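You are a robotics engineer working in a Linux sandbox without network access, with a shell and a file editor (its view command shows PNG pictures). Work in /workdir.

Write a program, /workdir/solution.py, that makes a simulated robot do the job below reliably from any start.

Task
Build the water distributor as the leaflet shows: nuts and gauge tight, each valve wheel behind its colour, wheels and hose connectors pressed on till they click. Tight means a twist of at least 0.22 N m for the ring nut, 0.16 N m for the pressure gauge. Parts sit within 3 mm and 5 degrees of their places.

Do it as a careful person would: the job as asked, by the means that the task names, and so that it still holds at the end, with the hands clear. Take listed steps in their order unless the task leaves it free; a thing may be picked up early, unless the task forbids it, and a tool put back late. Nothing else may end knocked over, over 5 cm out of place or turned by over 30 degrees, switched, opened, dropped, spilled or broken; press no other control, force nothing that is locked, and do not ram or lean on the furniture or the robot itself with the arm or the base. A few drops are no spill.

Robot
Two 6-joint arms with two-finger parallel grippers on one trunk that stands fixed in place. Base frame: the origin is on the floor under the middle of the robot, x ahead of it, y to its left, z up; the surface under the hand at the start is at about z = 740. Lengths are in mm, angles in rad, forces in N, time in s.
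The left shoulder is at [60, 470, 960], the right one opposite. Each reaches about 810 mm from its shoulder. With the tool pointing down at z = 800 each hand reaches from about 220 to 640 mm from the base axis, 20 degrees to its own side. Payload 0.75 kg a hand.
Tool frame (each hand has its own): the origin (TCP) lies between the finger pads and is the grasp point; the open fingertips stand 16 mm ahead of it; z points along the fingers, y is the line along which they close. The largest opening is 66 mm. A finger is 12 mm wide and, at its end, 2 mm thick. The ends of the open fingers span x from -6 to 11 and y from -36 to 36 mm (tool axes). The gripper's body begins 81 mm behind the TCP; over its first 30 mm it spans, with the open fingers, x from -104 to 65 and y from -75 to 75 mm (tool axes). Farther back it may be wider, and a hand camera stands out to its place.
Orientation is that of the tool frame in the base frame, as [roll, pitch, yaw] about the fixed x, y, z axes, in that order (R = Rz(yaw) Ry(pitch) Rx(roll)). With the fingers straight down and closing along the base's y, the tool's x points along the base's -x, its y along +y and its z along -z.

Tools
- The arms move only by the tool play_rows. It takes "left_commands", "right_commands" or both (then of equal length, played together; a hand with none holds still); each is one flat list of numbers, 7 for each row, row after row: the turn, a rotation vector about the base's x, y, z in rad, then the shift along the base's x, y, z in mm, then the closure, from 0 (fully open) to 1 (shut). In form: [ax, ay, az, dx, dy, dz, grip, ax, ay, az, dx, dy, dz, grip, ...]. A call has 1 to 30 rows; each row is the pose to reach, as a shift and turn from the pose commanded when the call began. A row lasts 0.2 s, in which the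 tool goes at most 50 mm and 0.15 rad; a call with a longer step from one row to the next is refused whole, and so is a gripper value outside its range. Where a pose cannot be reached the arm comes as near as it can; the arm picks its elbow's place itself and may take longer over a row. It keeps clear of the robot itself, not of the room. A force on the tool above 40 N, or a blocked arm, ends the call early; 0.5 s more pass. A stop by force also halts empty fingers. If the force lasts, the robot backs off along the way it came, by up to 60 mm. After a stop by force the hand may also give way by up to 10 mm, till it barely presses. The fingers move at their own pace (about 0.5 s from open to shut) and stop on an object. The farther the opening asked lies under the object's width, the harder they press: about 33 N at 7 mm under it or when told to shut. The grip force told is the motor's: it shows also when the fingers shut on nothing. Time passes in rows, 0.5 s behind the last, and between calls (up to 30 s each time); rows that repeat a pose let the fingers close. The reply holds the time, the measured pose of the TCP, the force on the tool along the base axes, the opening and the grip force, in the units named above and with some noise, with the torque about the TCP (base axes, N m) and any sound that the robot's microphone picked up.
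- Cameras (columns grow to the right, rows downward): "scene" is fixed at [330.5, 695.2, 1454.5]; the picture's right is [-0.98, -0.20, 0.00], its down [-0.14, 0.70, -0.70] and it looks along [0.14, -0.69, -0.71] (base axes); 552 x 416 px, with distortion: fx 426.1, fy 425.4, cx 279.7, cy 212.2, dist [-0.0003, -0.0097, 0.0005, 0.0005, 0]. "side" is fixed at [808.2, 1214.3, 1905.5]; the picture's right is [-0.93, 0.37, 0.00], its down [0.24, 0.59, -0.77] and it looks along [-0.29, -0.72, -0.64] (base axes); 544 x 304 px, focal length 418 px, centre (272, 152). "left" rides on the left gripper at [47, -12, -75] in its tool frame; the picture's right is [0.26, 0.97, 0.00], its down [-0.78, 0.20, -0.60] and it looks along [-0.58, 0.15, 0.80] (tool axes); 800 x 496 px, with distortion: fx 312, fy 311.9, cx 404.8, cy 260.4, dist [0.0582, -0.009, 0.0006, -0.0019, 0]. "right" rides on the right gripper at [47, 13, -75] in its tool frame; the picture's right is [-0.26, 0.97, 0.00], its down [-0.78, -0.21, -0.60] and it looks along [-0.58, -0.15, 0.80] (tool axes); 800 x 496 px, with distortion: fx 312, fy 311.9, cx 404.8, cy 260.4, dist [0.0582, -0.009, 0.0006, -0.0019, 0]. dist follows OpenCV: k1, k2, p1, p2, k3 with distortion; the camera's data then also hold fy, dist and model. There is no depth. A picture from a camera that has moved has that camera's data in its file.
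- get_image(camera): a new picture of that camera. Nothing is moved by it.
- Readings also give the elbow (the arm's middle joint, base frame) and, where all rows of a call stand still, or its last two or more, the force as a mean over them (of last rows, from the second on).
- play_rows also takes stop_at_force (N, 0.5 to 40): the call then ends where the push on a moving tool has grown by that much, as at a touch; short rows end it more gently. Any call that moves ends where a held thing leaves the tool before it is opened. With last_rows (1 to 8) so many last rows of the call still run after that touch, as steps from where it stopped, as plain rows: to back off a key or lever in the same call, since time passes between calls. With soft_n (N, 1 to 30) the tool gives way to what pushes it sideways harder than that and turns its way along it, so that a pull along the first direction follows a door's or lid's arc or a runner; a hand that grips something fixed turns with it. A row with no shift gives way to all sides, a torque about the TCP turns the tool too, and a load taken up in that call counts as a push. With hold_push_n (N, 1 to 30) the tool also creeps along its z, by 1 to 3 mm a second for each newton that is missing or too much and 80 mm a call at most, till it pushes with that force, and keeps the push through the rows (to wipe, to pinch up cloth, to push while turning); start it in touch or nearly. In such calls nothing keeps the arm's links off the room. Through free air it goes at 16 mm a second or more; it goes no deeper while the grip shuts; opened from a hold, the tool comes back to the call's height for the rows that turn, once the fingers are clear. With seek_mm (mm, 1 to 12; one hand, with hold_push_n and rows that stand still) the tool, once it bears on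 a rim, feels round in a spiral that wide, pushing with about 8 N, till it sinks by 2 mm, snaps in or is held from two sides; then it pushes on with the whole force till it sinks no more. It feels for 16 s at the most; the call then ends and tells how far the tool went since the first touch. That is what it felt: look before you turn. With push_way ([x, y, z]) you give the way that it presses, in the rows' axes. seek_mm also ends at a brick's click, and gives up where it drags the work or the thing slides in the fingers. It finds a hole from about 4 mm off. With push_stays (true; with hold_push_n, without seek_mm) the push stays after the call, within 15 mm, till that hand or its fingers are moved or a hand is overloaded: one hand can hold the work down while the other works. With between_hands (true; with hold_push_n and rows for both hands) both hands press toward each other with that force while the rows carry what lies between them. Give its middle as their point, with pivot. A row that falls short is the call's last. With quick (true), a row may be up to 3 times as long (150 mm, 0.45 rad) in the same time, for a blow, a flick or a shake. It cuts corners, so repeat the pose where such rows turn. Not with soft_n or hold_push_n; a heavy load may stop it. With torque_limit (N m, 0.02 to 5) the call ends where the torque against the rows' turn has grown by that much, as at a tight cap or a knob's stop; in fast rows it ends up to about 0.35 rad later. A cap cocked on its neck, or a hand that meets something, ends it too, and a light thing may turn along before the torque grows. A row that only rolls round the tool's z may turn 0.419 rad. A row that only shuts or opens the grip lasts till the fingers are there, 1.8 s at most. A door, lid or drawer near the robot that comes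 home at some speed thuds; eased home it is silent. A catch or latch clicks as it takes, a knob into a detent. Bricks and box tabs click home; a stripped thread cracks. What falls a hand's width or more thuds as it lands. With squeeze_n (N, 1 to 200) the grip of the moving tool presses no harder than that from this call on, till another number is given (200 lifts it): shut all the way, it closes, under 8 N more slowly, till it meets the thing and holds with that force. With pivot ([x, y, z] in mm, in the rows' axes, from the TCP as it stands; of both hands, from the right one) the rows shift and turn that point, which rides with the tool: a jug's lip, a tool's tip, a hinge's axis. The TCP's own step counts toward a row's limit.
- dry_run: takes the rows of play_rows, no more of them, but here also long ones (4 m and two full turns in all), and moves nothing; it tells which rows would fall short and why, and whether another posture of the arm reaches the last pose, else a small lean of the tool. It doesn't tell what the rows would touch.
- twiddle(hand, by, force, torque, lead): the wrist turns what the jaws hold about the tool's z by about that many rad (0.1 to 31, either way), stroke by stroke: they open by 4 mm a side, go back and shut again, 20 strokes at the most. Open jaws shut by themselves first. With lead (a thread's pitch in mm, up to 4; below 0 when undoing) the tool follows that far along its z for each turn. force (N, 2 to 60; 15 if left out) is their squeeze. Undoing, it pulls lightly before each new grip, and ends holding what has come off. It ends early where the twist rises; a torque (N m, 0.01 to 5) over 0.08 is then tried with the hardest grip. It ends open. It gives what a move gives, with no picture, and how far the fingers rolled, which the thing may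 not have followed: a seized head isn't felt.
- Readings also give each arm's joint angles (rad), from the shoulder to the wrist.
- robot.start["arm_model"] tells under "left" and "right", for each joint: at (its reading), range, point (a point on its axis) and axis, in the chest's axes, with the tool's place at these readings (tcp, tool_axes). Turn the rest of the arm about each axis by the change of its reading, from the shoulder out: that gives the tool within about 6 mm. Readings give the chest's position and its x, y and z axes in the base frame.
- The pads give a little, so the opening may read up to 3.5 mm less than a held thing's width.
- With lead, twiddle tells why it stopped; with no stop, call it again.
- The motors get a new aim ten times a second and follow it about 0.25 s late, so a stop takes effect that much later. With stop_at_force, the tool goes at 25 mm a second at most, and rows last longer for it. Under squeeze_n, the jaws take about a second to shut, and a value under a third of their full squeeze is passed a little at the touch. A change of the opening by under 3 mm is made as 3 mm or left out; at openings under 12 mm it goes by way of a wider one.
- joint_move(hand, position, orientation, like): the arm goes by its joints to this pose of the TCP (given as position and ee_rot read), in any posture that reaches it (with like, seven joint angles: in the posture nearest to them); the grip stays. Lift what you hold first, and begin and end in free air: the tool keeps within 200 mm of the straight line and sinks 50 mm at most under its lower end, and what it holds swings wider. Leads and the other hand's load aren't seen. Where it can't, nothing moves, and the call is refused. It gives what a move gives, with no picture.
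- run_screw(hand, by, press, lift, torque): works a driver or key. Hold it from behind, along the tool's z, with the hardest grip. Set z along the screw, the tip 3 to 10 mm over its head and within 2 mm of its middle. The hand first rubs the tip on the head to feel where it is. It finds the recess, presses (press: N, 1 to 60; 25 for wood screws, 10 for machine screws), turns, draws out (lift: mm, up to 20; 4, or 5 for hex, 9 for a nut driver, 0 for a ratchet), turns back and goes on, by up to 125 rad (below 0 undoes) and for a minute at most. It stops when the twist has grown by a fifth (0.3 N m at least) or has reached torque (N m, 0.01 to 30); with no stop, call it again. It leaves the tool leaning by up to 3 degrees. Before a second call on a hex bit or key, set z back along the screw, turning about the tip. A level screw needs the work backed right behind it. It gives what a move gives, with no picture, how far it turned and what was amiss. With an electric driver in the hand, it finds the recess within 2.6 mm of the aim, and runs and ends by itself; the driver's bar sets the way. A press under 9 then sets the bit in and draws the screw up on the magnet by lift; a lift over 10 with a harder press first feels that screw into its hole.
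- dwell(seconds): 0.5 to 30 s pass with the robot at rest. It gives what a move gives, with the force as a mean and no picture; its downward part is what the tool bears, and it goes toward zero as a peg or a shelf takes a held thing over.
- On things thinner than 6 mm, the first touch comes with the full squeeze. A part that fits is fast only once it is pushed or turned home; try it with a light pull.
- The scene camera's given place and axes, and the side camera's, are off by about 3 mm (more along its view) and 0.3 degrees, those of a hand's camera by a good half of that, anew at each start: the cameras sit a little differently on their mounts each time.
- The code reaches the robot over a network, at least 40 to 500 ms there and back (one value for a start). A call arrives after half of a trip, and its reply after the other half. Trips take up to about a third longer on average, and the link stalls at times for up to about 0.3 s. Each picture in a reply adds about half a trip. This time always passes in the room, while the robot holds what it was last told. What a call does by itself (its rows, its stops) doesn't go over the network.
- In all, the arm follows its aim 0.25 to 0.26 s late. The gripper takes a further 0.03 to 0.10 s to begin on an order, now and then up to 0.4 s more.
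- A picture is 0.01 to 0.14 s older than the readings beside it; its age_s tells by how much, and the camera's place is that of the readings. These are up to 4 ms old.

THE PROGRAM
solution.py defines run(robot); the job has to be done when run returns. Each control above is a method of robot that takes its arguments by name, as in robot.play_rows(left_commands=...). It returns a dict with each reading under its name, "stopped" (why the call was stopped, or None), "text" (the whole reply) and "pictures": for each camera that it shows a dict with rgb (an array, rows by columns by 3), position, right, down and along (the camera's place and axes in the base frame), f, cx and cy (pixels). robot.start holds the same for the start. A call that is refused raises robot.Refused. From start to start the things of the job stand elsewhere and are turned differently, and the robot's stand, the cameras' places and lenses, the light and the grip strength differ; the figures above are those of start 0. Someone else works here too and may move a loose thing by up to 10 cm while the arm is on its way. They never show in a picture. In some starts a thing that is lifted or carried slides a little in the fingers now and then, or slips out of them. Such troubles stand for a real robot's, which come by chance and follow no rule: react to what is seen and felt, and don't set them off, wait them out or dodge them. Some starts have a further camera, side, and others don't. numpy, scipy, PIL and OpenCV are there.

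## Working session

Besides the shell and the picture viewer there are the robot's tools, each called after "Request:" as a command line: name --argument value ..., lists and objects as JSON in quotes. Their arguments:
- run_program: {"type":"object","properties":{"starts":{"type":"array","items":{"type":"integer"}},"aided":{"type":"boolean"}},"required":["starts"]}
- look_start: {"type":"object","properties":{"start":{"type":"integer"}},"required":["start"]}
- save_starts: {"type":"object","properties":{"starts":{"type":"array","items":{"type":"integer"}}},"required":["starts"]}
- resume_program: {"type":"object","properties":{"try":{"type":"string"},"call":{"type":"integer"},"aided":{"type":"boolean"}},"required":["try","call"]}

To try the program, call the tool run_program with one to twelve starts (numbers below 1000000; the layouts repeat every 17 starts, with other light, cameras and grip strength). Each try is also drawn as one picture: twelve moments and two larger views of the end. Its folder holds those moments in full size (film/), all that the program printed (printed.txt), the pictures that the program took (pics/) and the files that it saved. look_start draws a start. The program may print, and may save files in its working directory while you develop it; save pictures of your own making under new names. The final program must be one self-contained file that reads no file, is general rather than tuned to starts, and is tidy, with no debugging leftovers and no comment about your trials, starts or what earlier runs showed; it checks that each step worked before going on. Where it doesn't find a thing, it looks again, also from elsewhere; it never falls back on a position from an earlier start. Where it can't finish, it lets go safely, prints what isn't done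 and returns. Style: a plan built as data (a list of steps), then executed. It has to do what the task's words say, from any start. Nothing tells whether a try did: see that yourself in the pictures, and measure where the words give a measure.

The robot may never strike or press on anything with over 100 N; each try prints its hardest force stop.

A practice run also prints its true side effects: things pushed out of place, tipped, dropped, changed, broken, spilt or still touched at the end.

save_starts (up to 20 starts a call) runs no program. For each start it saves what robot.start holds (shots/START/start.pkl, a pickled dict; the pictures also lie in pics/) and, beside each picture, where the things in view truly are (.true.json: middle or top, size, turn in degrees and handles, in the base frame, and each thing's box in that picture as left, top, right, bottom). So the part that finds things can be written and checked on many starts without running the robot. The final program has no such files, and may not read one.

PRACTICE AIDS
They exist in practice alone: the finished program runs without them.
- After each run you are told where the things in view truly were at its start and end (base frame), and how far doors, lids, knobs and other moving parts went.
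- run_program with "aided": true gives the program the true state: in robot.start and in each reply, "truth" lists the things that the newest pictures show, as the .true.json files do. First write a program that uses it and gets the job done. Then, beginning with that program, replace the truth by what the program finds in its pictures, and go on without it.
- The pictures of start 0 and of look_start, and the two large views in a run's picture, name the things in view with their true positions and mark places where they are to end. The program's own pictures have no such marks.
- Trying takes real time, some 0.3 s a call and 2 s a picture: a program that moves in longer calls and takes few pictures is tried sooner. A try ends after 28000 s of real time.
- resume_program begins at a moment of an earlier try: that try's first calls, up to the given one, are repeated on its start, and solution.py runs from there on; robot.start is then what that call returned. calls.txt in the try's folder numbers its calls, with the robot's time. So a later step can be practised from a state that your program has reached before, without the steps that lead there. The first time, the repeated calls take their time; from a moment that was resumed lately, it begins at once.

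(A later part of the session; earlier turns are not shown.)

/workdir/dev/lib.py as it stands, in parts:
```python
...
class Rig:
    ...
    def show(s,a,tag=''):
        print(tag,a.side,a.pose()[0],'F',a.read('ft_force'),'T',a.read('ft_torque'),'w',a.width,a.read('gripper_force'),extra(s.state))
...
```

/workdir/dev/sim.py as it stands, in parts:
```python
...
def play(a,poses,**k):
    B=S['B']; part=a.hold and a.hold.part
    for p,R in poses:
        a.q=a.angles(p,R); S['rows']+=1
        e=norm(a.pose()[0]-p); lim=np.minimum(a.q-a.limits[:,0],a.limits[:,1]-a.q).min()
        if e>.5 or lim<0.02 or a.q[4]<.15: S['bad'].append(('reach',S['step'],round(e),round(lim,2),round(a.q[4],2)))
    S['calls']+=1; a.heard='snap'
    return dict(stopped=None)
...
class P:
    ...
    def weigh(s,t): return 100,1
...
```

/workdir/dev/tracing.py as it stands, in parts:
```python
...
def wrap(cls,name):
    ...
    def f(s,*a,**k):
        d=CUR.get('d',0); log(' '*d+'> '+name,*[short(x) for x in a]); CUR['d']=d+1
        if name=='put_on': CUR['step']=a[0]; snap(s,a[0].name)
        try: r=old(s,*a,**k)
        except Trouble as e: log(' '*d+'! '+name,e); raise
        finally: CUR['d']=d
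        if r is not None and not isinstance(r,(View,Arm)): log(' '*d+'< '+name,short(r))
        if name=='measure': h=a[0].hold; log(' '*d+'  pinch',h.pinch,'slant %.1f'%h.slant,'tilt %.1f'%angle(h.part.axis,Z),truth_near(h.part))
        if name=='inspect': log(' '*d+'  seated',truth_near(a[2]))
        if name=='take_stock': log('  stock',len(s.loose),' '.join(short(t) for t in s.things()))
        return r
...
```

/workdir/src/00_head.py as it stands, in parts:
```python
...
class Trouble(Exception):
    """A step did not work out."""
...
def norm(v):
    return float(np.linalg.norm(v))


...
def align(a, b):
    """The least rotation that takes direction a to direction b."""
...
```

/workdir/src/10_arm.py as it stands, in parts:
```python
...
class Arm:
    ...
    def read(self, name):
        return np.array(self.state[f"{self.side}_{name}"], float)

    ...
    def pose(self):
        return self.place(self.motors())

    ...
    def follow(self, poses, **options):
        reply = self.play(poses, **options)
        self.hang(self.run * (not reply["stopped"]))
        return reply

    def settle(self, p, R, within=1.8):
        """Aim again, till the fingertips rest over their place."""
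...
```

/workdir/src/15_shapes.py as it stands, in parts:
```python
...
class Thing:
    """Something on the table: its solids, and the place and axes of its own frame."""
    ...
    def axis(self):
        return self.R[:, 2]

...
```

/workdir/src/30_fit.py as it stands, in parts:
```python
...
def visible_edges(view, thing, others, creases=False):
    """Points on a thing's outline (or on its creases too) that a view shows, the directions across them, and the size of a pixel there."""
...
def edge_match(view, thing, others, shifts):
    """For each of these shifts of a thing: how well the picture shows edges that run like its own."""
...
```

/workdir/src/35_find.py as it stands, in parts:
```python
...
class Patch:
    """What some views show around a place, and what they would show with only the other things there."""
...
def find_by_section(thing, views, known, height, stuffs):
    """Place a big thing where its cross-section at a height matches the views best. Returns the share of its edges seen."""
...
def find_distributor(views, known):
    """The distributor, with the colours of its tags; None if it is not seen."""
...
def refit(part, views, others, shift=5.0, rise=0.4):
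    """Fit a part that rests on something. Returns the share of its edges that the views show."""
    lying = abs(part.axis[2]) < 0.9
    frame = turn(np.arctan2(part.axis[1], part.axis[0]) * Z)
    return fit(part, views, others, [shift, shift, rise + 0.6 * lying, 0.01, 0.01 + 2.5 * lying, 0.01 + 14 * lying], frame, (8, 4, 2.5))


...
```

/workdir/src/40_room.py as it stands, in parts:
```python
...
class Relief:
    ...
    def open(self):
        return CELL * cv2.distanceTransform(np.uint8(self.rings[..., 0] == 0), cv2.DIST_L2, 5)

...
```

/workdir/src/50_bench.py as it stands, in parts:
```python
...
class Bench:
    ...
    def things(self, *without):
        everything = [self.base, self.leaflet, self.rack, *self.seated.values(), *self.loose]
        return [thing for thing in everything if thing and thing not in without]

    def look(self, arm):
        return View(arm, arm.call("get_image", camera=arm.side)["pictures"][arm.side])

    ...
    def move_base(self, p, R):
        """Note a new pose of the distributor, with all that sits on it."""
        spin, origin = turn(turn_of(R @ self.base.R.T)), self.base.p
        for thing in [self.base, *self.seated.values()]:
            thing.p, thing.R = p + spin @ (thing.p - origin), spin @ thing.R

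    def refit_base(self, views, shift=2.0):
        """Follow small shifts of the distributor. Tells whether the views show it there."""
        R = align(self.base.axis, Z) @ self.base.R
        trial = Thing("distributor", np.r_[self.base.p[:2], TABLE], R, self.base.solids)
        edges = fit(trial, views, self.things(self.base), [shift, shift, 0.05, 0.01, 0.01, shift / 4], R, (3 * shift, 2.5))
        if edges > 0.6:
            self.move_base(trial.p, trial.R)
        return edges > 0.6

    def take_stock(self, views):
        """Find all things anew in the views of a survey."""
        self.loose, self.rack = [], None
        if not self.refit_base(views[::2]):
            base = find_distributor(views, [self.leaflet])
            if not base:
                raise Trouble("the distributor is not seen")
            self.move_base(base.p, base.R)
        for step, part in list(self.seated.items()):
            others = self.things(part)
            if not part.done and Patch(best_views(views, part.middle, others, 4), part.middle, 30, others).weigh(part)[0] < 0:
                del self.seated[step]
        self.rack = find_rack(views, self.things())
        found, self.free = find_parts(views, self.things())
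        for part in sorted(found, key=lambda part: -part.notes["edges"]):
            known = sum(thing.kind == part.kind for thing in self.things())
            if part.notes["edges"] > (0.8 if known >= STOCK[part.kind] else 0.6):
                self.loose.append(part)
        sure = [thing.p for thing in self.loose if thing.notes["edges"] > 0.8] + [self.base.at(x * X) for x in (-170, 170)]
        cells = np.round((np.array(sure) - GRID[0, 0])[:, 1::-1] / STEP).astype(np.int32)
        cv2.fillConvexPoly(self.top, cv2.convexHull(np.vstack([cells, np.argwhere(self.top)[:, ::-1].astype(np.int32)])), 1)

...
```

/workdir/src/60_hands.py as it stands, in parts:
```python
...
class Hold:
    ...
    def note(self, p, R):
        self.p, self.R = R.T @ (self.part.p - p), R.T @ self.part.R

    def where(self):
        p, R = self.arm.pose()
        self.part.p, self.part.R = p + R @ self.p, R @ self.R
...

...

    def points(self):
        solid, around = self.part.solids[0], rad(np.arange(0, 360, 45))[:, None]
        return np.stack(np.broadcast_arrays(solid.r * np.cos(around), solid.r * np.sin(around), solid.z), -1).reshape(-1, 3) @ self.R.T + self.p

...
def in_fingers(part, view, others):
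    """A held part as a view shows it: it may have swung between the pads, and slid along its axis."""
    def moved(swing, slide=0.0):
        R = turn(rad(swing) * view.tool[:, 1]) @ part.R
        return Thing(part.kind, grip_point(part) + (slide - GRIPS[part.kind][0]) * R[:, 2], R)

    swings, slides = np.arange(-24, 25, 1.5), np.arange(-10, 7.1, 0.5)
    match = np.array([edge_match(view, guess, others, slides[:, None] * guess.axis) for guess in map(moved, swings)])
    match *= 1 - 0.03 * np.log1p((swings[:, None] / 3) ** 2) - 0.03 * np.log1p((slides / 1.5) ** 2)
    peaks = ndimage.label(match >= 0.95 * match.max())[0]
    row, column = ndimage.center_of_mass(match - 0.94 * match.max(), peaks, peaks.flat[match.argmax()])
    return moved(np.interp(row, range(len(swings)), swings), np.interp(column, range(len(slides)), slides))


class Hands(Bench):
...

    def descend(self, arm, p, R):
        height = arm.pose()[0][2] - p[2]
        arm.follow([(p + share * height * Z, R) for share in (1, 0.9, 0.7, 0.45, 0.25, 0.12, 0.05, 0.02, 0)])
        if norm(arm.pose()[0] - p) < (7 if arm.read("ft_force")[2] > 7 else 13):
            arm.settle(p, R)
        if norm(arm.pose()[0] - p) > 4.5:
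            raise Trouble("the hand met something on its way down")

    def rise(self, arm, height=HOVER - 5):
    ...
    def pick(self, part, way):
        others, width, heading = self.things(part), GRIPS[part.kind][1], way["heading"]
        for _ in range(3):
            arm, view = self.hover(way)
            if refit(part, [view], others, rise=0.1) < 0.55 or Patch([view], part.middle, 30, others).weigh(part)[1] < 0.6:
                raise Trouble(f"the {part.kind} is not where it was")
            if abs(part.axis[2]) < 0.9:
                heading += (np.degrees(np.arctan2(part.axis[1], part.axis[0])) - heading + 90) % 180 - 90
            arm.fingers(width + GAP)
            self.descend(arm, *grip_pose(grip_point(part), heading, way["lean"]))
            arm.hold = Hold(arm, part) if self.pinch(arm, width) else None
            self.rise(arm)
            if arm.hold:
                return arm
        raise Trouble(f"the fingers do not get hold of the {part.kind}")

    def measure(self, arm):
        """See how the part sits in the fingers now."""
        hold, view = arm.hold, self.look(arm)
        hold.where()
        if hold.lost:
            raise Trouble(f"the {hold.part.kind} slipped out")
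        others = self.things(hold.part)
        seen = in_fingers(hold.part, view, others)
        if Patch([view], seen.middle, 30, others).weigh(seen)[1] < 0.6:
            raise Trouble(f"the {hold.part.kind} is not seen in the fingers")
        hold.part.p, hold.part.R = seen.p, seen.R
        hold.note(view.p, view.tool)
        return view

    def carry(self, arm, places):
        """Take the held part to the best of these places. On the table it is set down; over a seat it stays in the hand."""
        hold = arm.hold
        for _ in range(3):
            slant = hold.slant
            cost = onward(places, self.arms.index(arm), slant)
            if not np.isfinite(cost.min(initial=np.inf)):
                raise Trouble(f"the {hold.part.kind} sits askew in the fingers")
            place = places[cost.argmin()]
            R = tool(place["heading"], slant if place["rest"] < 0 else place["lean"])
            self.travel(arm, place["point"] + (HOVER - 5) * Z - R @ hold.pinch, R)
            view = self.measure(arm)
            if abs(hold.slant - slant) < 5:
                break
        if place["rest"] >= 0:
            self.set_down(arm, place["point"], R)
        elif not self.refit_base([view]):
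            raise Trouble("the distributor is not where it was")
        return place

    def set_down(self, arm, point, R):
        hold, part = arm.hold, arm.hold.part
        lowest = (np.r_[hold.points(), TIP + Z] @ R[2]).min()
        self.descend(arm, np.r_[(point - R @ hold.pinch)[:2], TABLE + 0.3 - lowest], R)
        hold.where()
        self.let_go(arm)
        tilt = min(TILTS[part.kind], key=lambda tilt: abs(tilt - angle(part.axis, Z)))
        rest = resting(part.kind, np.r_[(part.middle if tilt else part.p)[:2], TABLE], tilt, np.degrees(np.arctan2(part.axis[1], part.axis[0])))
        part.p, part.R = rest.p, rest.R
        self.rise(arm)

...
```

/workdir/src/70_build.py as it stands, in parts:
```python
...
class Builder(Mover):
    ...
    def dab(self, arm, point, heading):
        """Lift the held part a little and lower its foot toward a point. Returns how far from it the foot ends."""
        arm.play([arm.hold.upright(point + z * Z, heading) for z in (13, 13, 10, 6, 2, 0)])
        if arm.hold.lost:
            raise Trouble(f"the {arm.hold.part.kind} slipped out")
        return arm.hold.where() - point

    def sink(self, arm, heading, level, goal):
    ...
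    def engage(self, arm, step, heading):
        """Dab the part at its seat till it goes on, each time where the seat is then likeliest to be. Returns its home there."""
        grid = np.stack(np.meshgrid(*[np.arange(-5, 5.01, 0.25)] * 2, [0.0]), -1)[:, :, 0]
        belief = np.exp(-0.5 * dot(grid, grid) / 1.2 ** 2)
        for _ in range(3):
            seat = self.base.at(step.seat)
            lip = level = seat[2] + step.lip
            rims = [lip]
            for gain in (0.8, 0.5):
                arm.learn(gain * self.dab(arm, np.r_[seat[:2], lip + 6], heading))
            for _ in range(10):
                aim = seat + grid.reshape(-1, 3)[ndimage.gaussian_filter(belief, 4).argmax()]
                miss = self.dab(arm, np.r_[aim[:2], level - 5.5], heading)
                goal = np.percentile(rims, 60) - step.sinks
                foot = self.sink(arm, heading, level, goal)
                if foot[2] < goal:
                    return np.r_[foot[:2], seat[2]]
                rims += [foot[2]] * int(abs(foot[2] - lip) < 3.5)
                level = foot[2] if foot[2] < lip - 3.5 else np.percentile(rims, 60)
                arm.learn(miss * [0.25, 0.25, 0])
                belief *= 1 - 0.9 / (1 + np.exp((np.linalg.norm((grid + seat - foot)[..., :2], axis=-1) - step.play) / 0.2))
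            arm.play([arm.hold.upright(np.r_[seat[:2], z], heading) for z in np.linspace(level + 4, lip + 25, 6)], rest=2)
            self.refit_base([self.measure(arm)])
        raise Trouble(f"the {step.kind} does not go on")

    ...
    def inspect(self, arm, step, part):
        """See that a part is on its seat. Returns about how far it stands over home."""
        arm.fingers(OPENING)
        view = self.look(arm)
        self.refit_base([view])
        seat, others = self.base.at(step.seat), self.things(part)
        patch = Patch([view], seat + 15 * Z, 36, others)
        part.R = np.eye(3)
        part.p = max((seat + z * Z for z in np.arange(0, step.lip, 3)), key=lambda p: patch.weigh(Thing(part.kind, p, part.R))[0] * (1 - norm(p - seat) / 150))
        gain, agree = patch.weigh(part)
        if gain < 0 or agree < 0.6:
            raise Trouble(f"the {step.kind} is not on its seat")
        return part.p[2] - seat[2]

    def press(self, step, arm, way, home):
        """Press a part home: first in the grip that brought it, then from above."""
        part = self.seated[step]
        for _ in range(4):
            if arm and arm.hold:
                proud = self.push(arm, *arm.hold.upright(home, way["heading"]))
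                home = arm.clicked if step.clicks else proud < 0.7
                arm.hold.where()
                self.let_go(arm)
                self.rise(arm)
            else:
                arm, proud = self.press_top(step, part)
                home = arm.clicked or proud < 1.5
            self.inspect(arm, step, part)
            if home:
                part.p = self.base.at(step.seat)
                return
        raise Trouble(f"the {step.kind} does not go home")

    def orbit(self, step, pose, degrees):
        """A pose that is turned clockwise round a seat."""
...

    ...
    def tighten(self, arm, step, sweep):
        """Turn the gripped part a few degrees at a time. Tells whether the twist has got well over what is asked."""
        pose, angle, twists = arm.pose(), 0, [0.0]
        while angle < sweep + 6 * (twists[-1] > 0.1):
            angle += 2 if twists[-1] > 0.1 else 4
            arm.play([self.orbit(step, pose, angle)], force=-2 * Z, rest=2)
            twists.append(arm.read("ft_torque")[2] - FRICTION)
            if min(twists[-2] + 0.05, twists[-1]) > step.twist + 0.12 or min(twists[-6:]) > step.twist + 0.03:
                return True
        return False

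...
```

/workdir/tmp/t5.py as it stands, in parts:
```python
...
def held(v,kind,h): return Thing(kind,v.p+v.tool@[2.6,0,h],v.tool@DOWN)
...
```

```bash
cd /workdir; cat > dev/ed.py <<'E'
def sub(f,a,b):
    f='/workdir/'+f; s=open(f).read(); assert s.count(a)==1,(f,s.count(a),a); open(f,'w').write(s.replace(a,b))
E
python - <<'E'
import sys; sys.path.insert(0,'dev')
from ed import sub
sub('src/50_bench.py','''        """Follow small shifts of the distributor. Tells whether the views show it there."""
        R = align(self.base.axis, Z) @ self.base.R
        trial = Thing("distributor", np.r_[self.base.p[:2], TABLE], R, self.base.solids)
        edges = fit(trial, views, self.things(self.base), [shift, shift, 0.05, 0.01, 0.01, shift / 4], R, (3 * shift, 2.5))
        if edges > 0.6:
            self.move_base(trial.p, trial.R)
        return edges > 0.6
''','''        """Follow small shifts of the distributor. Returns False if the views show that it is not there."""
        R, others = align(self.base.axis, Z) @ self.base.R, self.things(self.base)
        trial = Thing("distributor", np.r_[self.base.p[:2], TABLE], R, self.base.solids)
        if fit(trial, views, others, [shift, shift, 0.05, 0.01, 0.01, shift / 4], R, (3 * shift, 2.5)) > 0.6:
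            self.move_base(trial.p, trial.R)
            return True
        return sum(len(visible_edges(view, self.base, others)[0]) for view in views) < 80
''')
sub('src/50_bench.py','''            base = find_distributor(views, [self.leaflet])
            if not base:
                raise Trouble("the distributor is not seen")
            self.move_base(base.p, base.R)
''','''            base = Thing("distributor", self.base.p, self.base.R, self.base.solids)
            find_by_section(base, views, [self.leaflet], 33, [GREEN, BRASS])
            self.move_base(base.p, base.R)
            if not self.refit_base(views[::2]):
                raise Trouble("the distributor is not seen")
''')
sub('src/60_hands.py','''    """A held part as a view shows it: it may have swung between the pads, and slid along its axis."""''','''    """A held part as a view shows it, for it may have swung between the pads and slid along its axis; None if it does not show."""''')
sub('src/60_hands.py','''    return moved(np.interp(row, range(len(swings)), swings), np.interp(column, range(len(slides)), slides))
''','''    seen = moved(np.interp(row, range(len(swings)), swings), np.interp(column, range(len(slides)), slides))
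    return seen if match.max() > 0.3 or Patch([view], seen.middle, 30, others).weigh(seen)[1] > 0.6 else None
''')
sub('src/60_hands.py','''    def descend(self, arm, p, R):
        height = arm.pose()[0][2] - p[2]
        arm.follow([(p + share * height * Z, R) for share in (1, 0.9, 0.7, 0.45, 0.25, 0.12, 0.05, 0.02, 0)])
        if norm(arm.pose()[0] - p) < (7 if arm.read("ft_force")[2] > 7 else 13):
            arm.settle(p, R)
        if norm(arm.pose()[0] - p) > 4.5:
            raise Trouble("the hand met something on its way down")
''','''    def lower(self, arm, p, R):
        """Go straight down to a pose, slowing. Tells whether the hand got there."""
        height = arm.pose()[0][2] - p[2]
        arm.follow([(p + share * height * Z, R) for share in (1, 0.9, 0.7, 0.45, 0.25, 0.12, 0.05, 0.02, 0)])
        if norm(arm.pose()[0] - p) < (7 if arm.read("ft_force")[2] > 7 else 13):
            arm.settle(p, R)
        return norm(arm.pose()[0] - p) < 4.5

    def descend(self, arm, p, R):
        if not self.lower(arm, p, R):
            raise Trouble("the hand met something on its way down")
''')
sub('src/60_hands.py','''            if refit(part, [view], others, rise=0.1) < 0.55 or Patch([view], part.middle, 30, others).weigh(part)[1] < 0.6:
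''','''            edges = refit(part, [view], others, rise=0.1)
            if edges < (0.55 if Patch([view], part.middle, 30, others).weigh(part)[1] > 0.6 else 0.8):
''')
sub('src/60_hands.py','''        """See how the part sits in the fingers now."""
        hold, view = arm.hold, self.look(arm)
        hold.where()
        if hold.lost:
            raise Trouble(f"the {hold.part.kind} slipped out")
        others = self.things(hold.part)
        seen = in_fingers(hold.part, view, others)
        if Patch([view], seen.middle, 30, others).weigh(seen)[1] < 0.6:
            raise Trouble(f"the {hold.part.kind} is not seen in the fingers")
        hold.part.p, hold.part.R = seen.p, seen.R
        hold.note(view.p, view.tool)
        return view
''','''        """See how the part sits in the fingers now. Returns the view, or None if that cannot be made out."""
        hold, view = arm.hold, self.look(arm)
        hold.check()
        seen = in_fingers(hold.part, view, self.things(hold.part))
        if seen:
            hold.part.p, hold.part.R = seen.p, seen.R
            hold.note(view.p, view.tool)
        return seen and view

    def sight_seat(self, view):
        if not view:
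            raise Trouble("the part is not seen in the fingers")
        if not self.refit_base([view]):
            raise Trouble("the distributor is not where it was")
''')
sub('src/60_hands.py','''        elif not self.refit_base([view]):
            raise Trouble("the distributor is not where it was")
        return place
''','''        else:
            self.sight_seat(view)
        return place
''')
sub('src/60_hands.py','''        self.descend(arm, np.r_[(point - R @ hold.pinch)[:2], TABLE + 0.3 - lowest], R)''','''        self.lower(arm, np.r_[(point - R @ hold.pinch)[:2], TABLE + 0.3 - lowest], R)''')
sub('src/60_hands.py','''    def points(self):
''','''    def check(self):
        """Where the part's foot is, if it is still held."""
        if self.lost:
            raise Trouble(f"the {self.part.kind} slipped out")
        return self.where()

    def points(self):
''')
sub('src/70_build.py','''        if arm.hold.lost:
            raise Trouble(f"the {arm.hold.part.kind} slipped out")
        return arm.hold.where() - point
''','''        return arm.hold.check() - point
''')
sub('src/70_build.py','self.refit_base([self.measure(arm)])','self.sight_seat(self.measure(arm))')
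sub('src/70_build.py','''                home = arm.clicked if step.clicks else proud < 0.7
''','''                fast = arm.clicked if step.clicks else proud < 0.7
''')
sub('src/70_build.py','''                home = arm.clicked or proud < 1.5
            self.inspect(arm, step, part)
            if home:
''','''                fast = arm.clicked or proud < 1.5
            self.inspect(arm, step, part)
            if fast:
''')
sub('src/70_build.py','''        pose, angle, twists = arm.pose(), 0, [0.0]
        while angle < sweep + 6 * (twists[-1] > 0.1):
            angle += 2 if twists[-1] > 0.1 else 4
            arm.play([self.orbit(step, pose, angle)], force=-2 * Z, rest=2)
''','''        pose, degrees, twists = arm.pose(), 0, [0.0]
        while degrees < sweep + 6 * (twists[-1] > 0.1):
            degrees += 2 if twists[-1] > 0.1 else 4
            arm.play([self.orbit(step, pose, degrees)], force=-2 * Z, rest=2)
''')
sub('src/70_build.py','''        gain, agree = patch.weigh(part)
        if gain < 0 or agree < 0.6:
''','''        gain, agree = patch.weigh(part)
        if (gain < 0 or agree < 0.6) and edge_match(view, part, others, np.arange(-1, 2.1, 0.5)[:, None] * Z).max() < 0.3:
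''')
sub('dev/tracing.py',"if name=='measure': h=","if name=='measure' and r: h=")
E
cat solution.py; cat dev/sim.py | head -70
```

```text
import sys; sys.path.insert(0,'/workdir/dev')
from tracing import *
def run(robot):
    install(robot); B=Builder(robot); B.set_up(); finish(B,tries=2)
"""Ideal-kinematics run of the planner on the saved set-ups."""
import sys; sys.path.insert(0,'/workdir/dev')
import tracing,lib
from tracing import *
VERB='-v' in sys.argv
S={}
Arm.motors=lambda a:a.q
def play(a,poses,**k):
    B=S['B']; part=a.hold and a.hold.part
    for p,R in poses:
        a.q=a.angles(p,R); S['rows']+=1
        e=norm(a.pose()[0]-p); lim=np.minimum(a.q-a.limits[:,0],a.limits[:,1]-a.q).min()
        if e>.5 or lim<0.02 or a.q[4]<.15: S['bad'].append(('reach',S['step'],round(e),round(lim,2),round(a.q[4],2)))
    S['calls']+=1; a.heard='snap'
    return dict(stopped=None)
Arm.play=play; Arm.hang=lambda a:None
Arm.width=property(lambda a:a.w)
def fingers(a,w,**k): a.w=w; S['calls']+=1
Arm.fingers=fingers
def pinch(B,a,w): a.w=w
Hands.pinch=pinch
class V: pass
def look(B,a): S['pics']+=1; v=V(); v.p,v.tool=a.pose(); return v
Bench.look=look; Bench.refit_base=lambda *a:True; lib.fit=lambda *a,**k:1
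class P:
    def __init__(s,*a): pass
    def weigh(s,t): return 100,1
lib.Patch=P
def push(B,a,p,R): a.play([(p,R)])
Builder.push=push
def stroke(B,a,st,sweep,pace):
    p,R=a.pose(); a.play([B.orbit(st,(p,R),x) for x in np.linspace(0,sweep,8)]); return sweep,pace<3
Builder.stroke=stroke
def note(cls,n,f):
    old=getattr(cls,n)
    def g(B,*a,**k):
        r=old(B,*a,**k); S['tr'].append(f(B,a,r)); return r
    setattr(cls,n,g)
note(Hands,'pick',lambda B,a,r:'%s(l%d s%d c%.0f)'%('LR'[a[1]['arm']],a[1]['lean'],a[1]['slant'],a[1]['cost']))
note(Hands,'carry',lambda B,a,r:'=l%d c%.0f'%(r['lean'],r['cost']) if r['rest']<0 else '>(l%d c%.0f)'%(r['lean'],r['cost']))
note(Mover,'drag',lambda B,a,r:'DRAG %s %.0f far %.0f'%(np.round(a[0]-S['p0'])[:2],np.degrees(turn_of(a[1]@S['R0'].T)[2]),B.farthest(*a)))
for s in [int(x) for x in sys.argv[1:] if x[0]!='-'] or range(17):
    B=pickle.load(open(f'/workdir/tmp/setup_{s}.pkl','rb')); B.__class__=Builder; S.update(B=B,rows=0,calls=0,pics=0,bad=[],p0=B.base.p,R0=B.base.R); t=time.process_time()
    for a in B.arms: a.trim=np.zeros(6); a.q=a.angles(*station(a,*PARK)); a.w=66; a.parked=True; a.hold=None
    out=[]; hops=0; worst=0
    for st in plan(B.base.notes['tags']):
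        S['tr']=[]; S['step']=st.name
        try: B.put_on(st)
        except Trouble as e:
            S['tr'].append('!!'+str(e)); print(s,st.name,*S['tr'])
            for a in B.arms: a.hold=None; a.q=a.angles(*station(a,*PARK))
        hops+=sum(x[0]=='>' for x in S['tr']); 
        if VERB or any('DRAG' in x for x in S['tr']): print('  ',st.name,*S['tr'])
    print(s,'hops',hops,'rows',S['rows'],'calls',S['calls'],'pics',S['pics'],'cpu %.0f'%(time.process_time()-t),len(S['bad']),S['bad'][:3],flush=True)
```

Request:
run_program --starts '[0,13,11,1,4,8]' --aided true

```text
start 0: the program ran to its end; ended at 2005 s after 1011 calls; force stops 0; side effects: none; picture: runs/041_start0/film.png
truly, at the start (base frame, mm): water distributor middle [451.0, -60.0, 767.0], turned -86.0 degrees; valve insert middle [288.0, 175.0, 761.0], turned 114.0 degrees; valve insert middle [309.0, 373.0, 761.0], turned 42.0 degrees; valve insert middle [269.0, -16.0, 761.0], turned -71.0 degrees; valve insert middle [261.0, 66.0, 750.0], turned 99.0 degrees; ring nut middle [289.0, -73.0, 747.0], turned -86.0 degrees; ring nut middle [300.0, -139.0, 747.0], turned -100.0 degrees; ring nut middle [330.0, -222.0, 747.0], turned -74.0 degrees; ring nut middle [314.0, -288.0, 747.0], turned -89.0 degrees; pressure gauge middle [344.0, 281.0, 755.0], turned -106.0 degrees; red valve wheel middle [513.0, 277.0, 749.0], turned -178.0 degrees; blue valve wheel middle [403.0, 194.0, 749.0], turned -94.0 degrees; yellow valve wheel middle [524.0, 188.0, 749.0], turned -70.0 degrees; white valve wheel middle [458.0, 164.0, 749.0], turned -83.0 degrees; hose connector middle [377.0, -307.0, 762.0], turned -96.0 degrees; hose connector middle [383.0, -371.0, 756.0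], turned 41.0 degrees
truly, at the end (base frame, mm): water distributor middle [451.0, -61.0, 767.0], turned -86.0 degrees; valve insert middle [490.0, -124.0, 800.0], turned 20.0 degrees; valve insert middle [480.0, 8.0, 800.0], turned -168.0 degrees; valve insert middle [485.0, -59.0, 800.0], turned -26.0 degrees; valve insert middle [494.0, -190.0, 800.0], turned -146.0 degrees; ring nut middle [480.0, 8.0, 792.0], turned -6.0 degrees; ring nut middle [490.0, -124.0, 792.0], turned -2.0 degrees; ring nut middle [494.0, -190.0, 792.0], turned 96.0 degrees; ring nut middle [485.0, -58.0, 792.0], turned -135.0 degrees; pressure gauge middle [476.0, 73.0, 793.0], turned -127.0 degrees; red valve wheel middle [480.0, 8.0, 820.0], turned 119.0 degrees; blue valve wheel middle [485.0, -59.0, 820.0], turned -46.0 degrees; yellow valve wheel middle [490.0, -124.0, 820.0], turned -47.0 degrees; white valve wheel middle [494.0, -190.0, 820.0], turned 37.0 degrees; hose connector middle [426.0, 4.0, 793.0], turned -170.0 degrees; hose connector middle [436.0, -128.0, 793.0], turned -179.0 degrees
yellow wheel: the yellow wheel does not go on
done 17 cpu 60

start 13: the program ran to its end; ended at 1772 s after 911 calls; force stops 0; side effects: none; picture: runs/041_start13/film.png
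truly, at the start (base frame, mm): water distributor middle [495.0, 61.0, 767.0], turned -82.0 degrees; valve insert middle [267.0, 269.0, 761.0], turned -81.0 degrees; valve insert middle [344.0, 313.0, 761.0], turned -125.0 degrees; valve insert middle [478.0, 437.0, 761.0], turned -104.0 degrees; valve insert middle [379.0, 239.0, 761.0], turned -4.0 degrees; ring nut middle [336.0, 15.0, 747.0], turned 15.0 degrees; ring nut middle [340.0, -52.0, 747.0], turned -88.0 degrees; ring nut middle [357.0, -117.0, 747.0], turned -117.0 degrees; ring nut middle [345.0, -202.0, 747.0], turned -96.0 degrees; pressure gauge middle [345.0, 403.0, 755.0], turned -109.0 degrees; red valve wheel middle [580.0, 346.0, 749.0], turned -100.0 degrees; blue valve wheel middle [410.0, 290.0, 749.0], turned -105.0 degrees; yellow valve wheel middle [498.0, 314.0, 749.0], turned -80.0 degrees; white valve wheel middle [449.0, 379.0, 749.0], turned -101.0 degrees; hose connector middle [433.0, -209.0, 762.0], turned -107.0 degrees; hose connector middle [446.0, -304.0, 762.0], turned -87.0 degrees
truly, at the end (base frame, mm): water distributor middle [495.0, 61.0, 767.0], turned -82.0 degrees; valve insert middle [538.0, 1.0, 800.0], turned 37.0 degrees; valve insert middle [547.0, -64.0, 800.0], turned -22.0 degrees; valve insert middle [519.0, 133.0, 800.0], turned 61.0 degrees; ring nut middle [519.0, 132.0, 792.0], turned 131.0 degrees; ring nut middle [528.0, 67.0, 792.0], turned -34.0 degrees; ring nut middle [538.0, 1.0, 792.0], turned -86.0 degrees; ring nut middle [547.0, -64.0, 792.0], turned -121.0 degrees; pressure gauge middle [510.0, 197.0, 793.0], turned -138.0 degrees; red valve wheel middle [519.0, 133.0, 820.0], turned -130.0 degrees; blue valve wheel middle [528.0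, 67.0, 820.0], turned 165.0 degrees; yellow valve wheel middle [538.0, 1.0, 820.0], turned -21.0 degrees; white valve wheel middle [547.0, -64.0, 820.0], turned 174.0 degrees; hose connector middle [465.0, 124.0, 793.0], turned -32.0 degrees; hose connector middle [475.0, 59.0, 793.0], turned -117.0 degrees; hose connector middle [485.0, -6.0, 793.0], turned -166.0 degrees
done 17 cpu 43

start 11: the program ran to its end; ended at 2038 s after 986 calls; force stops 0; side effects: none; picture: runs/041_start11/film.png
truly, at the start (base frame, mm): water distributor middle [516.0, 25.0, 767.0], turned -87.0 degrees; valve insert middle [263.0, -124.0, 761.0], turned -1.0 degrees; valve insert middle [317.0, 258.0, 761.0], turned 135.0 degrees; valve insert middle [406.0, 91.0, 761.0], turned -95.0 degrees; valve insert middle [268.0, 84.0, 761.0], turned -176.0 degrees; ring nut middle [374.0, -8.0, 747.0], turned -98.0 degrees; ring nut middle [283.0, -3.0, 747.0], turned 58.0 degrees; ring nut middle [309.0, -70.0, 747.0], turned -120.0 degrees; ring nut middle [304.0, -187.0, 747.0], turned -77.0 degrees; pressure gauge middle [317.0, 344.0, 755.0], turned -102.0 degrees; red valve wheel middle [529.0, 349.0, 749.0], turned -92.0 degrees; blue valve wheel middle [395.0, 261.0, 749.0], turned -94.0 degrees; yellow valve wheel middle [389.0, 185.0, 749.0], turned -111.0 degrees; white valve wheel middle [411.0, 325.0, 749.0], turned -59.0 degrees; hose connector middle [395.0, -144.0, 762.0], turned -84.0 degrees; hose connector middle [366.0, -294.0, 756.0], turned 126.0 degrees
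truly, at the end (base frame, mm): water distributor middle [515.0, 26.0, 767.0], turned -86.0 degrees; valve insert middle [557.0, -103.0, 800.0], turned -88.0 degrees; valve insert middle [549.0, 29.0, 800.0], turned 79.0 degrees; ring nut middle [549.0, 29.0, 792.0], turned -104.0 degrees; ring nut middle [545.0, 94.0, 792.0], turned -154.0 degrees; ring nut middle [558.0, -103.0, 792.0], turned -39.0 degrees; ring nut middle [553.0, -37.0, 792.0], turned 57.0 degrees; pressure gauge middle [540.0, 160.0, 793.0], turned -152.0 degrees; red valve wheel middle [544.0, 95.0, 820.0], turned -166.0 degrees; blue valve wheel middle [549.0, 29.0, 820.0], turned -169.0 degrees; yellow valve wheel middle [554.0, -37.0, 820.0], turned -21.0 degrees; white valve wheel middle [557.0, -103.0, 820.0], turned -7.0 degrees; hose connector middle [491.0, 91.0, 793.0], turned 8.0 degrees; hose connector middle [500.0, -41.0, 793.0], turned -166.0 degrees; hose connector middle [495.0, 25.0, 793.0], turned 4.0 degrees; hose connector middle [504.0, -107.0, 793.0], turned -135.0 degrees
done 17 cpu 48

start 1: the program ran to its end; ended at 1780 s after 814 calls; force stops 0; side effects: none; picture: runs/041_start1/film.png
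truly, at the start (base frame, mm): water distributor middle [553.0, -1.0, 767.0], turned -91.0 degrees; valve insert middle [389.0, 292.0, 761.0], turned -126.0 degrees; valve insert middle [648.0, 304.0, 761.0], turned -132.0 degrees; valve insert middle [309.0, 113.0, 761.0], turned -175.0 degrees; valve insert middle [318.0, -149.0, 761.0], turned 5.0 degrees; ring nut middle [376.0, -32.0, 747.0], turned 12.0 degrees; ring nut middle [442.0, -8.0, 747.0], turned -70.0 degrees; ring nut middle [433.0, -88.0, 747.0], turned -90.0 degrees; ring nut middle [432.0, -156.0, 747.0], turned -78.0 degrees; pressure gauge middle [404.0, 354.0, 755.0], turned -95.0 degrees; red valve wheel middle [588.0, 270.0, 749.0], turned -61.0 degrees; blue valve wheel middle [447.0, 242.0, 749.0], turned -102.0 degrees; yellow valve wheel middle [525.0, 236.0, 749.0], turned 123.0 degrees; white valve wheel middle [507.0, 321.0, 749.0], turned -68.0 degrees; hose connector middle [590.0, -250.0, 762.0], turned -72.0 degrees; hose connector middle [393.0, -299.0, 762.0], turned -76.0 degrees
truly, at the end (base frame, mm): water distributor middle [519.0, 19.0, 767.0], turned -86.0 degrees; valve insert middle [553.0, 22.0, 800.0], turned 160.0 degrees; valve insert middle [562.0, -110.0, 800.0], turned -146.0 degrees; valve insert middle [549.0, 88.0, 800.0], turned 125.0 degrees; valve insert middle [558.0, -44.0, 800.0], turned -55.0 degrees; ring nut middle [549.0, 88.0, 792.0], turned 98.0 degrees; ring nut middle [562.0, -110.0, 792.0], turned -31.0 degrees; ring nut middle [553.0, 22.0, 792.0], turned -81.0 degrees; ring nut middle [558.0, -44.0, 792.0], turned -6.0 degrees; pressure gauge middle [333.0, 384.0, 755.0], turned -150.0 degrees; red valve wheel middle [588.0, 270.0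, 749.0], turned -61.0 degrees; blue valve wheel middle [447.0, 242.0, 749.0], turned -102.0 degrees; yellow valve wheel middle [525.0, 236.0, 749.0], turned 123.0 degrees; white valve wheel middle [507.0, 321.0, 749.0], turned -68.0 degrees; hose connector middle [590.0, -250.0, 762.0], turned -72.0 degrees; hose connector middle [393.0, -299.0, 762.0], turned -76.0 degrees
pressure gauge: the hand did not arrive (stopped in row 1 (left hand): the held thing left the tool; the commanded pose is now the measured one)
pressure gauge: no gauge is seen
STOP pressure gauge failed 2 times
done 8 cpu 51

start 4: the program ran to its end; ended at 1288 s after 644 calls; force stops 0; side effects: wd nut2 on the floor; picture: runs/041_start4/film.png
truly, at the start (base frame, mm): water distributor middle [601.0, 82.0, 767.0], turned -90.0 degrees; valve insert middle [637.0, 334.0, 761.0], turned 87.0 degrees; valve insert middle [398.0, 372.0, 761.0], turned 34.0 degrees; valve insert middle [369.0, -9.0, 761.0], turned -22.0 degrees; valve insert middle [734.0, 313.0, 761.0], turned 6.0 degrees; ring nut middle [420.0, 93.0, 747.0], turned -21.0 degrees; ring nut middle [489.0, 46.0, 747.0], turned -61.0 degrees; ring nut middle [486.0, -142.0, 747.0], turned -66.0 degrees; ring nut middle [394.0, -127.0, 747.0], turned -81.0 degrees; pressure gauge middle [440.0, 440.0, 755.0], turned -98.0 degrees; red valve wheel middle [675.0, 450.0, 749.0], turned -76.0 degrees; blue valve wheel middle [491.0, 365.0, 749.0], turned -79.0 degrees; yellow valve wheel middle [586.0, 350.0, 749.0], turned -94.0 degrees; white valve wheel middle [502.0, 460.0, 749.0], turned 61.0 degrees; hose connector middle [476.0, -61.0, 762.0], turned -90.0 degrees; hose connector middle [431.0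, -226.0, 762.0], turned -113.0 degrees
truly, at the end (base frame, mm): water distributor middle [505.0, 91.0, 767.0], turned -85.0 degrees; valve insert middle [545.0, 29.0, 800.0], turned 39.0 degrees; valve insert middle [533.0, 160.0, 800.0], turned -47.0 degrees; valve insert middle [539.0, 94.0, 800.0], turned 44.0 degrees; valve insert middle [551.0, -37.0, 800.0], turned -8.0 degrees; ring nut middle [539.0, 94.0, 792.0], turned -18.0 degrees; ring nut middle [533.0, 160.0, 792.0], turned -37.0 degrees; ring nut middle [181.0, -770.0, 17.0], turned 91.0 degrees; ring nut middle [376.0, 56.0, 747.0], turned -21.0 degrees; pressure gauge middle [440.0, 440.0, 755.0], turned -98.0 degrees; red valve wheel middle [675.0, 450.0, 749.0], turned -76.0 degrees; blue valve wheel middle [491.0, 365.0, 749.0], turned -79.0 degrees; yellow valve wheel middle [586.0, 350.0, 749.0], turned -94.0 degrees; white valve wheel middle [502.0, 460.0, 749.0], turned 61.0 degrees; hose connector middle [504.0, -217.0, 762.0], turned -135.0 degrees; hose connector middle [431.0, -226.0, 762.0], turned -113.0 degrees
insert 1: the hand met something on its way down
ring nut 3: the distributor is not where it was
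ring nut 3: the distributor is not where it was
STOP ring nut 3 failed 2 times
done 6 cpu 63

start 8: the program ran to its end; ended at 2209 s after 1045 calls; force stops 0; side effects: none; picture: runs/041_start8/film.png
truly, at the start (base frame, mm): water distributor middle [572.0, -31.0, 767.0], turned -93.0 degrees; valve insert middle [664.0, 287.0, 761.0], turned 101.0 degrees; valve insert middle [312.0, 59.0, 761.0], turned -176.0 degrees; valve insert middle [329.0, 308.0, 761.0], turned -107.0 degrees; valve insert middle [314.0, 202.0, 761.0], turned 143.0 degrees; ring nut middle [331.0, -23.0, 747.0], turned -105.0 degrees; ring nut middle [464.0, -88.0, 747.0], turned -85.0 degrees; ring nut middle [408.0, -34.0, 747.0], turned -103.0 degrees; ring nut middle [334.0, -119.0, 747.0], turned -90.0 degrees; pressure gauge middle [402.0, 312.0, 755.0], turned 61.0 degrees; red valve wheel middle [530.0, 359.0, 749.0], turned -96.0 degrees; blue valve wheel middle [475.0, 270.0, 749.0], turned -116.0 degrees; yellow valve wheel middle [622.0, 188.0, 749.0], turned -67.0 degrees; white valve wheel middle [578.0, 254.0, 749.0], turned -102.0 degrees; hose connector middle [442.0, -151.0, 756.0], turned -128.0 degrees; hose connector middle [422.0, -311.0, 762.0], turned -78.0 degrees
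truly, at the end (base frame, mm): water distributor middle [501.0, -25.0, 767.0], turned -92.0 degrees; valve insert middle [529.0, -158.0, 800.0], turned 58.0 degrees; valve insert middle [535.0, -26.0, 800.0], turned -161.0 degrees; valve insert middle [532.0, -93.0, 800.0], turned -77.0 degrees; valve insert middle [591.0, 34.0, 751.0], turned -99.0 degrees; ring nut middle [538.0, 40.0, 792.0], turned 5.0 degrees; ring nut middle [532.0, -92.0, 792.0], turned -96.0 degrees; ring nut middle [530.0, -158.0, 792.0], turned -25.0 degrees; ring nut middle [535.0, -26.0, 792.0], turned 11.0 degrees; pressure gauge middle [541.0, 106.0, 793.0], turned 47.0 degrees; red valve wheel middle [537.0, 41.0, 809.0], turned -36.0 degrees; blue valve wheel middle [535.0, -26.0, 820.0], turned -71.0 degrees; yellow valve wheel middle [532.0, -93.0, 820.0], turned -86.0 degrees; white valve wheel middle [529.0, -158.0, 820.0], turned -148.0 degrees; hose connector middle [478.0, -90.0, 793.0], turned 173.0 degrees; hose connector middle [481.0, -24.0, 793.0], turned 146.0 degrees
done 17 cpu 60
```

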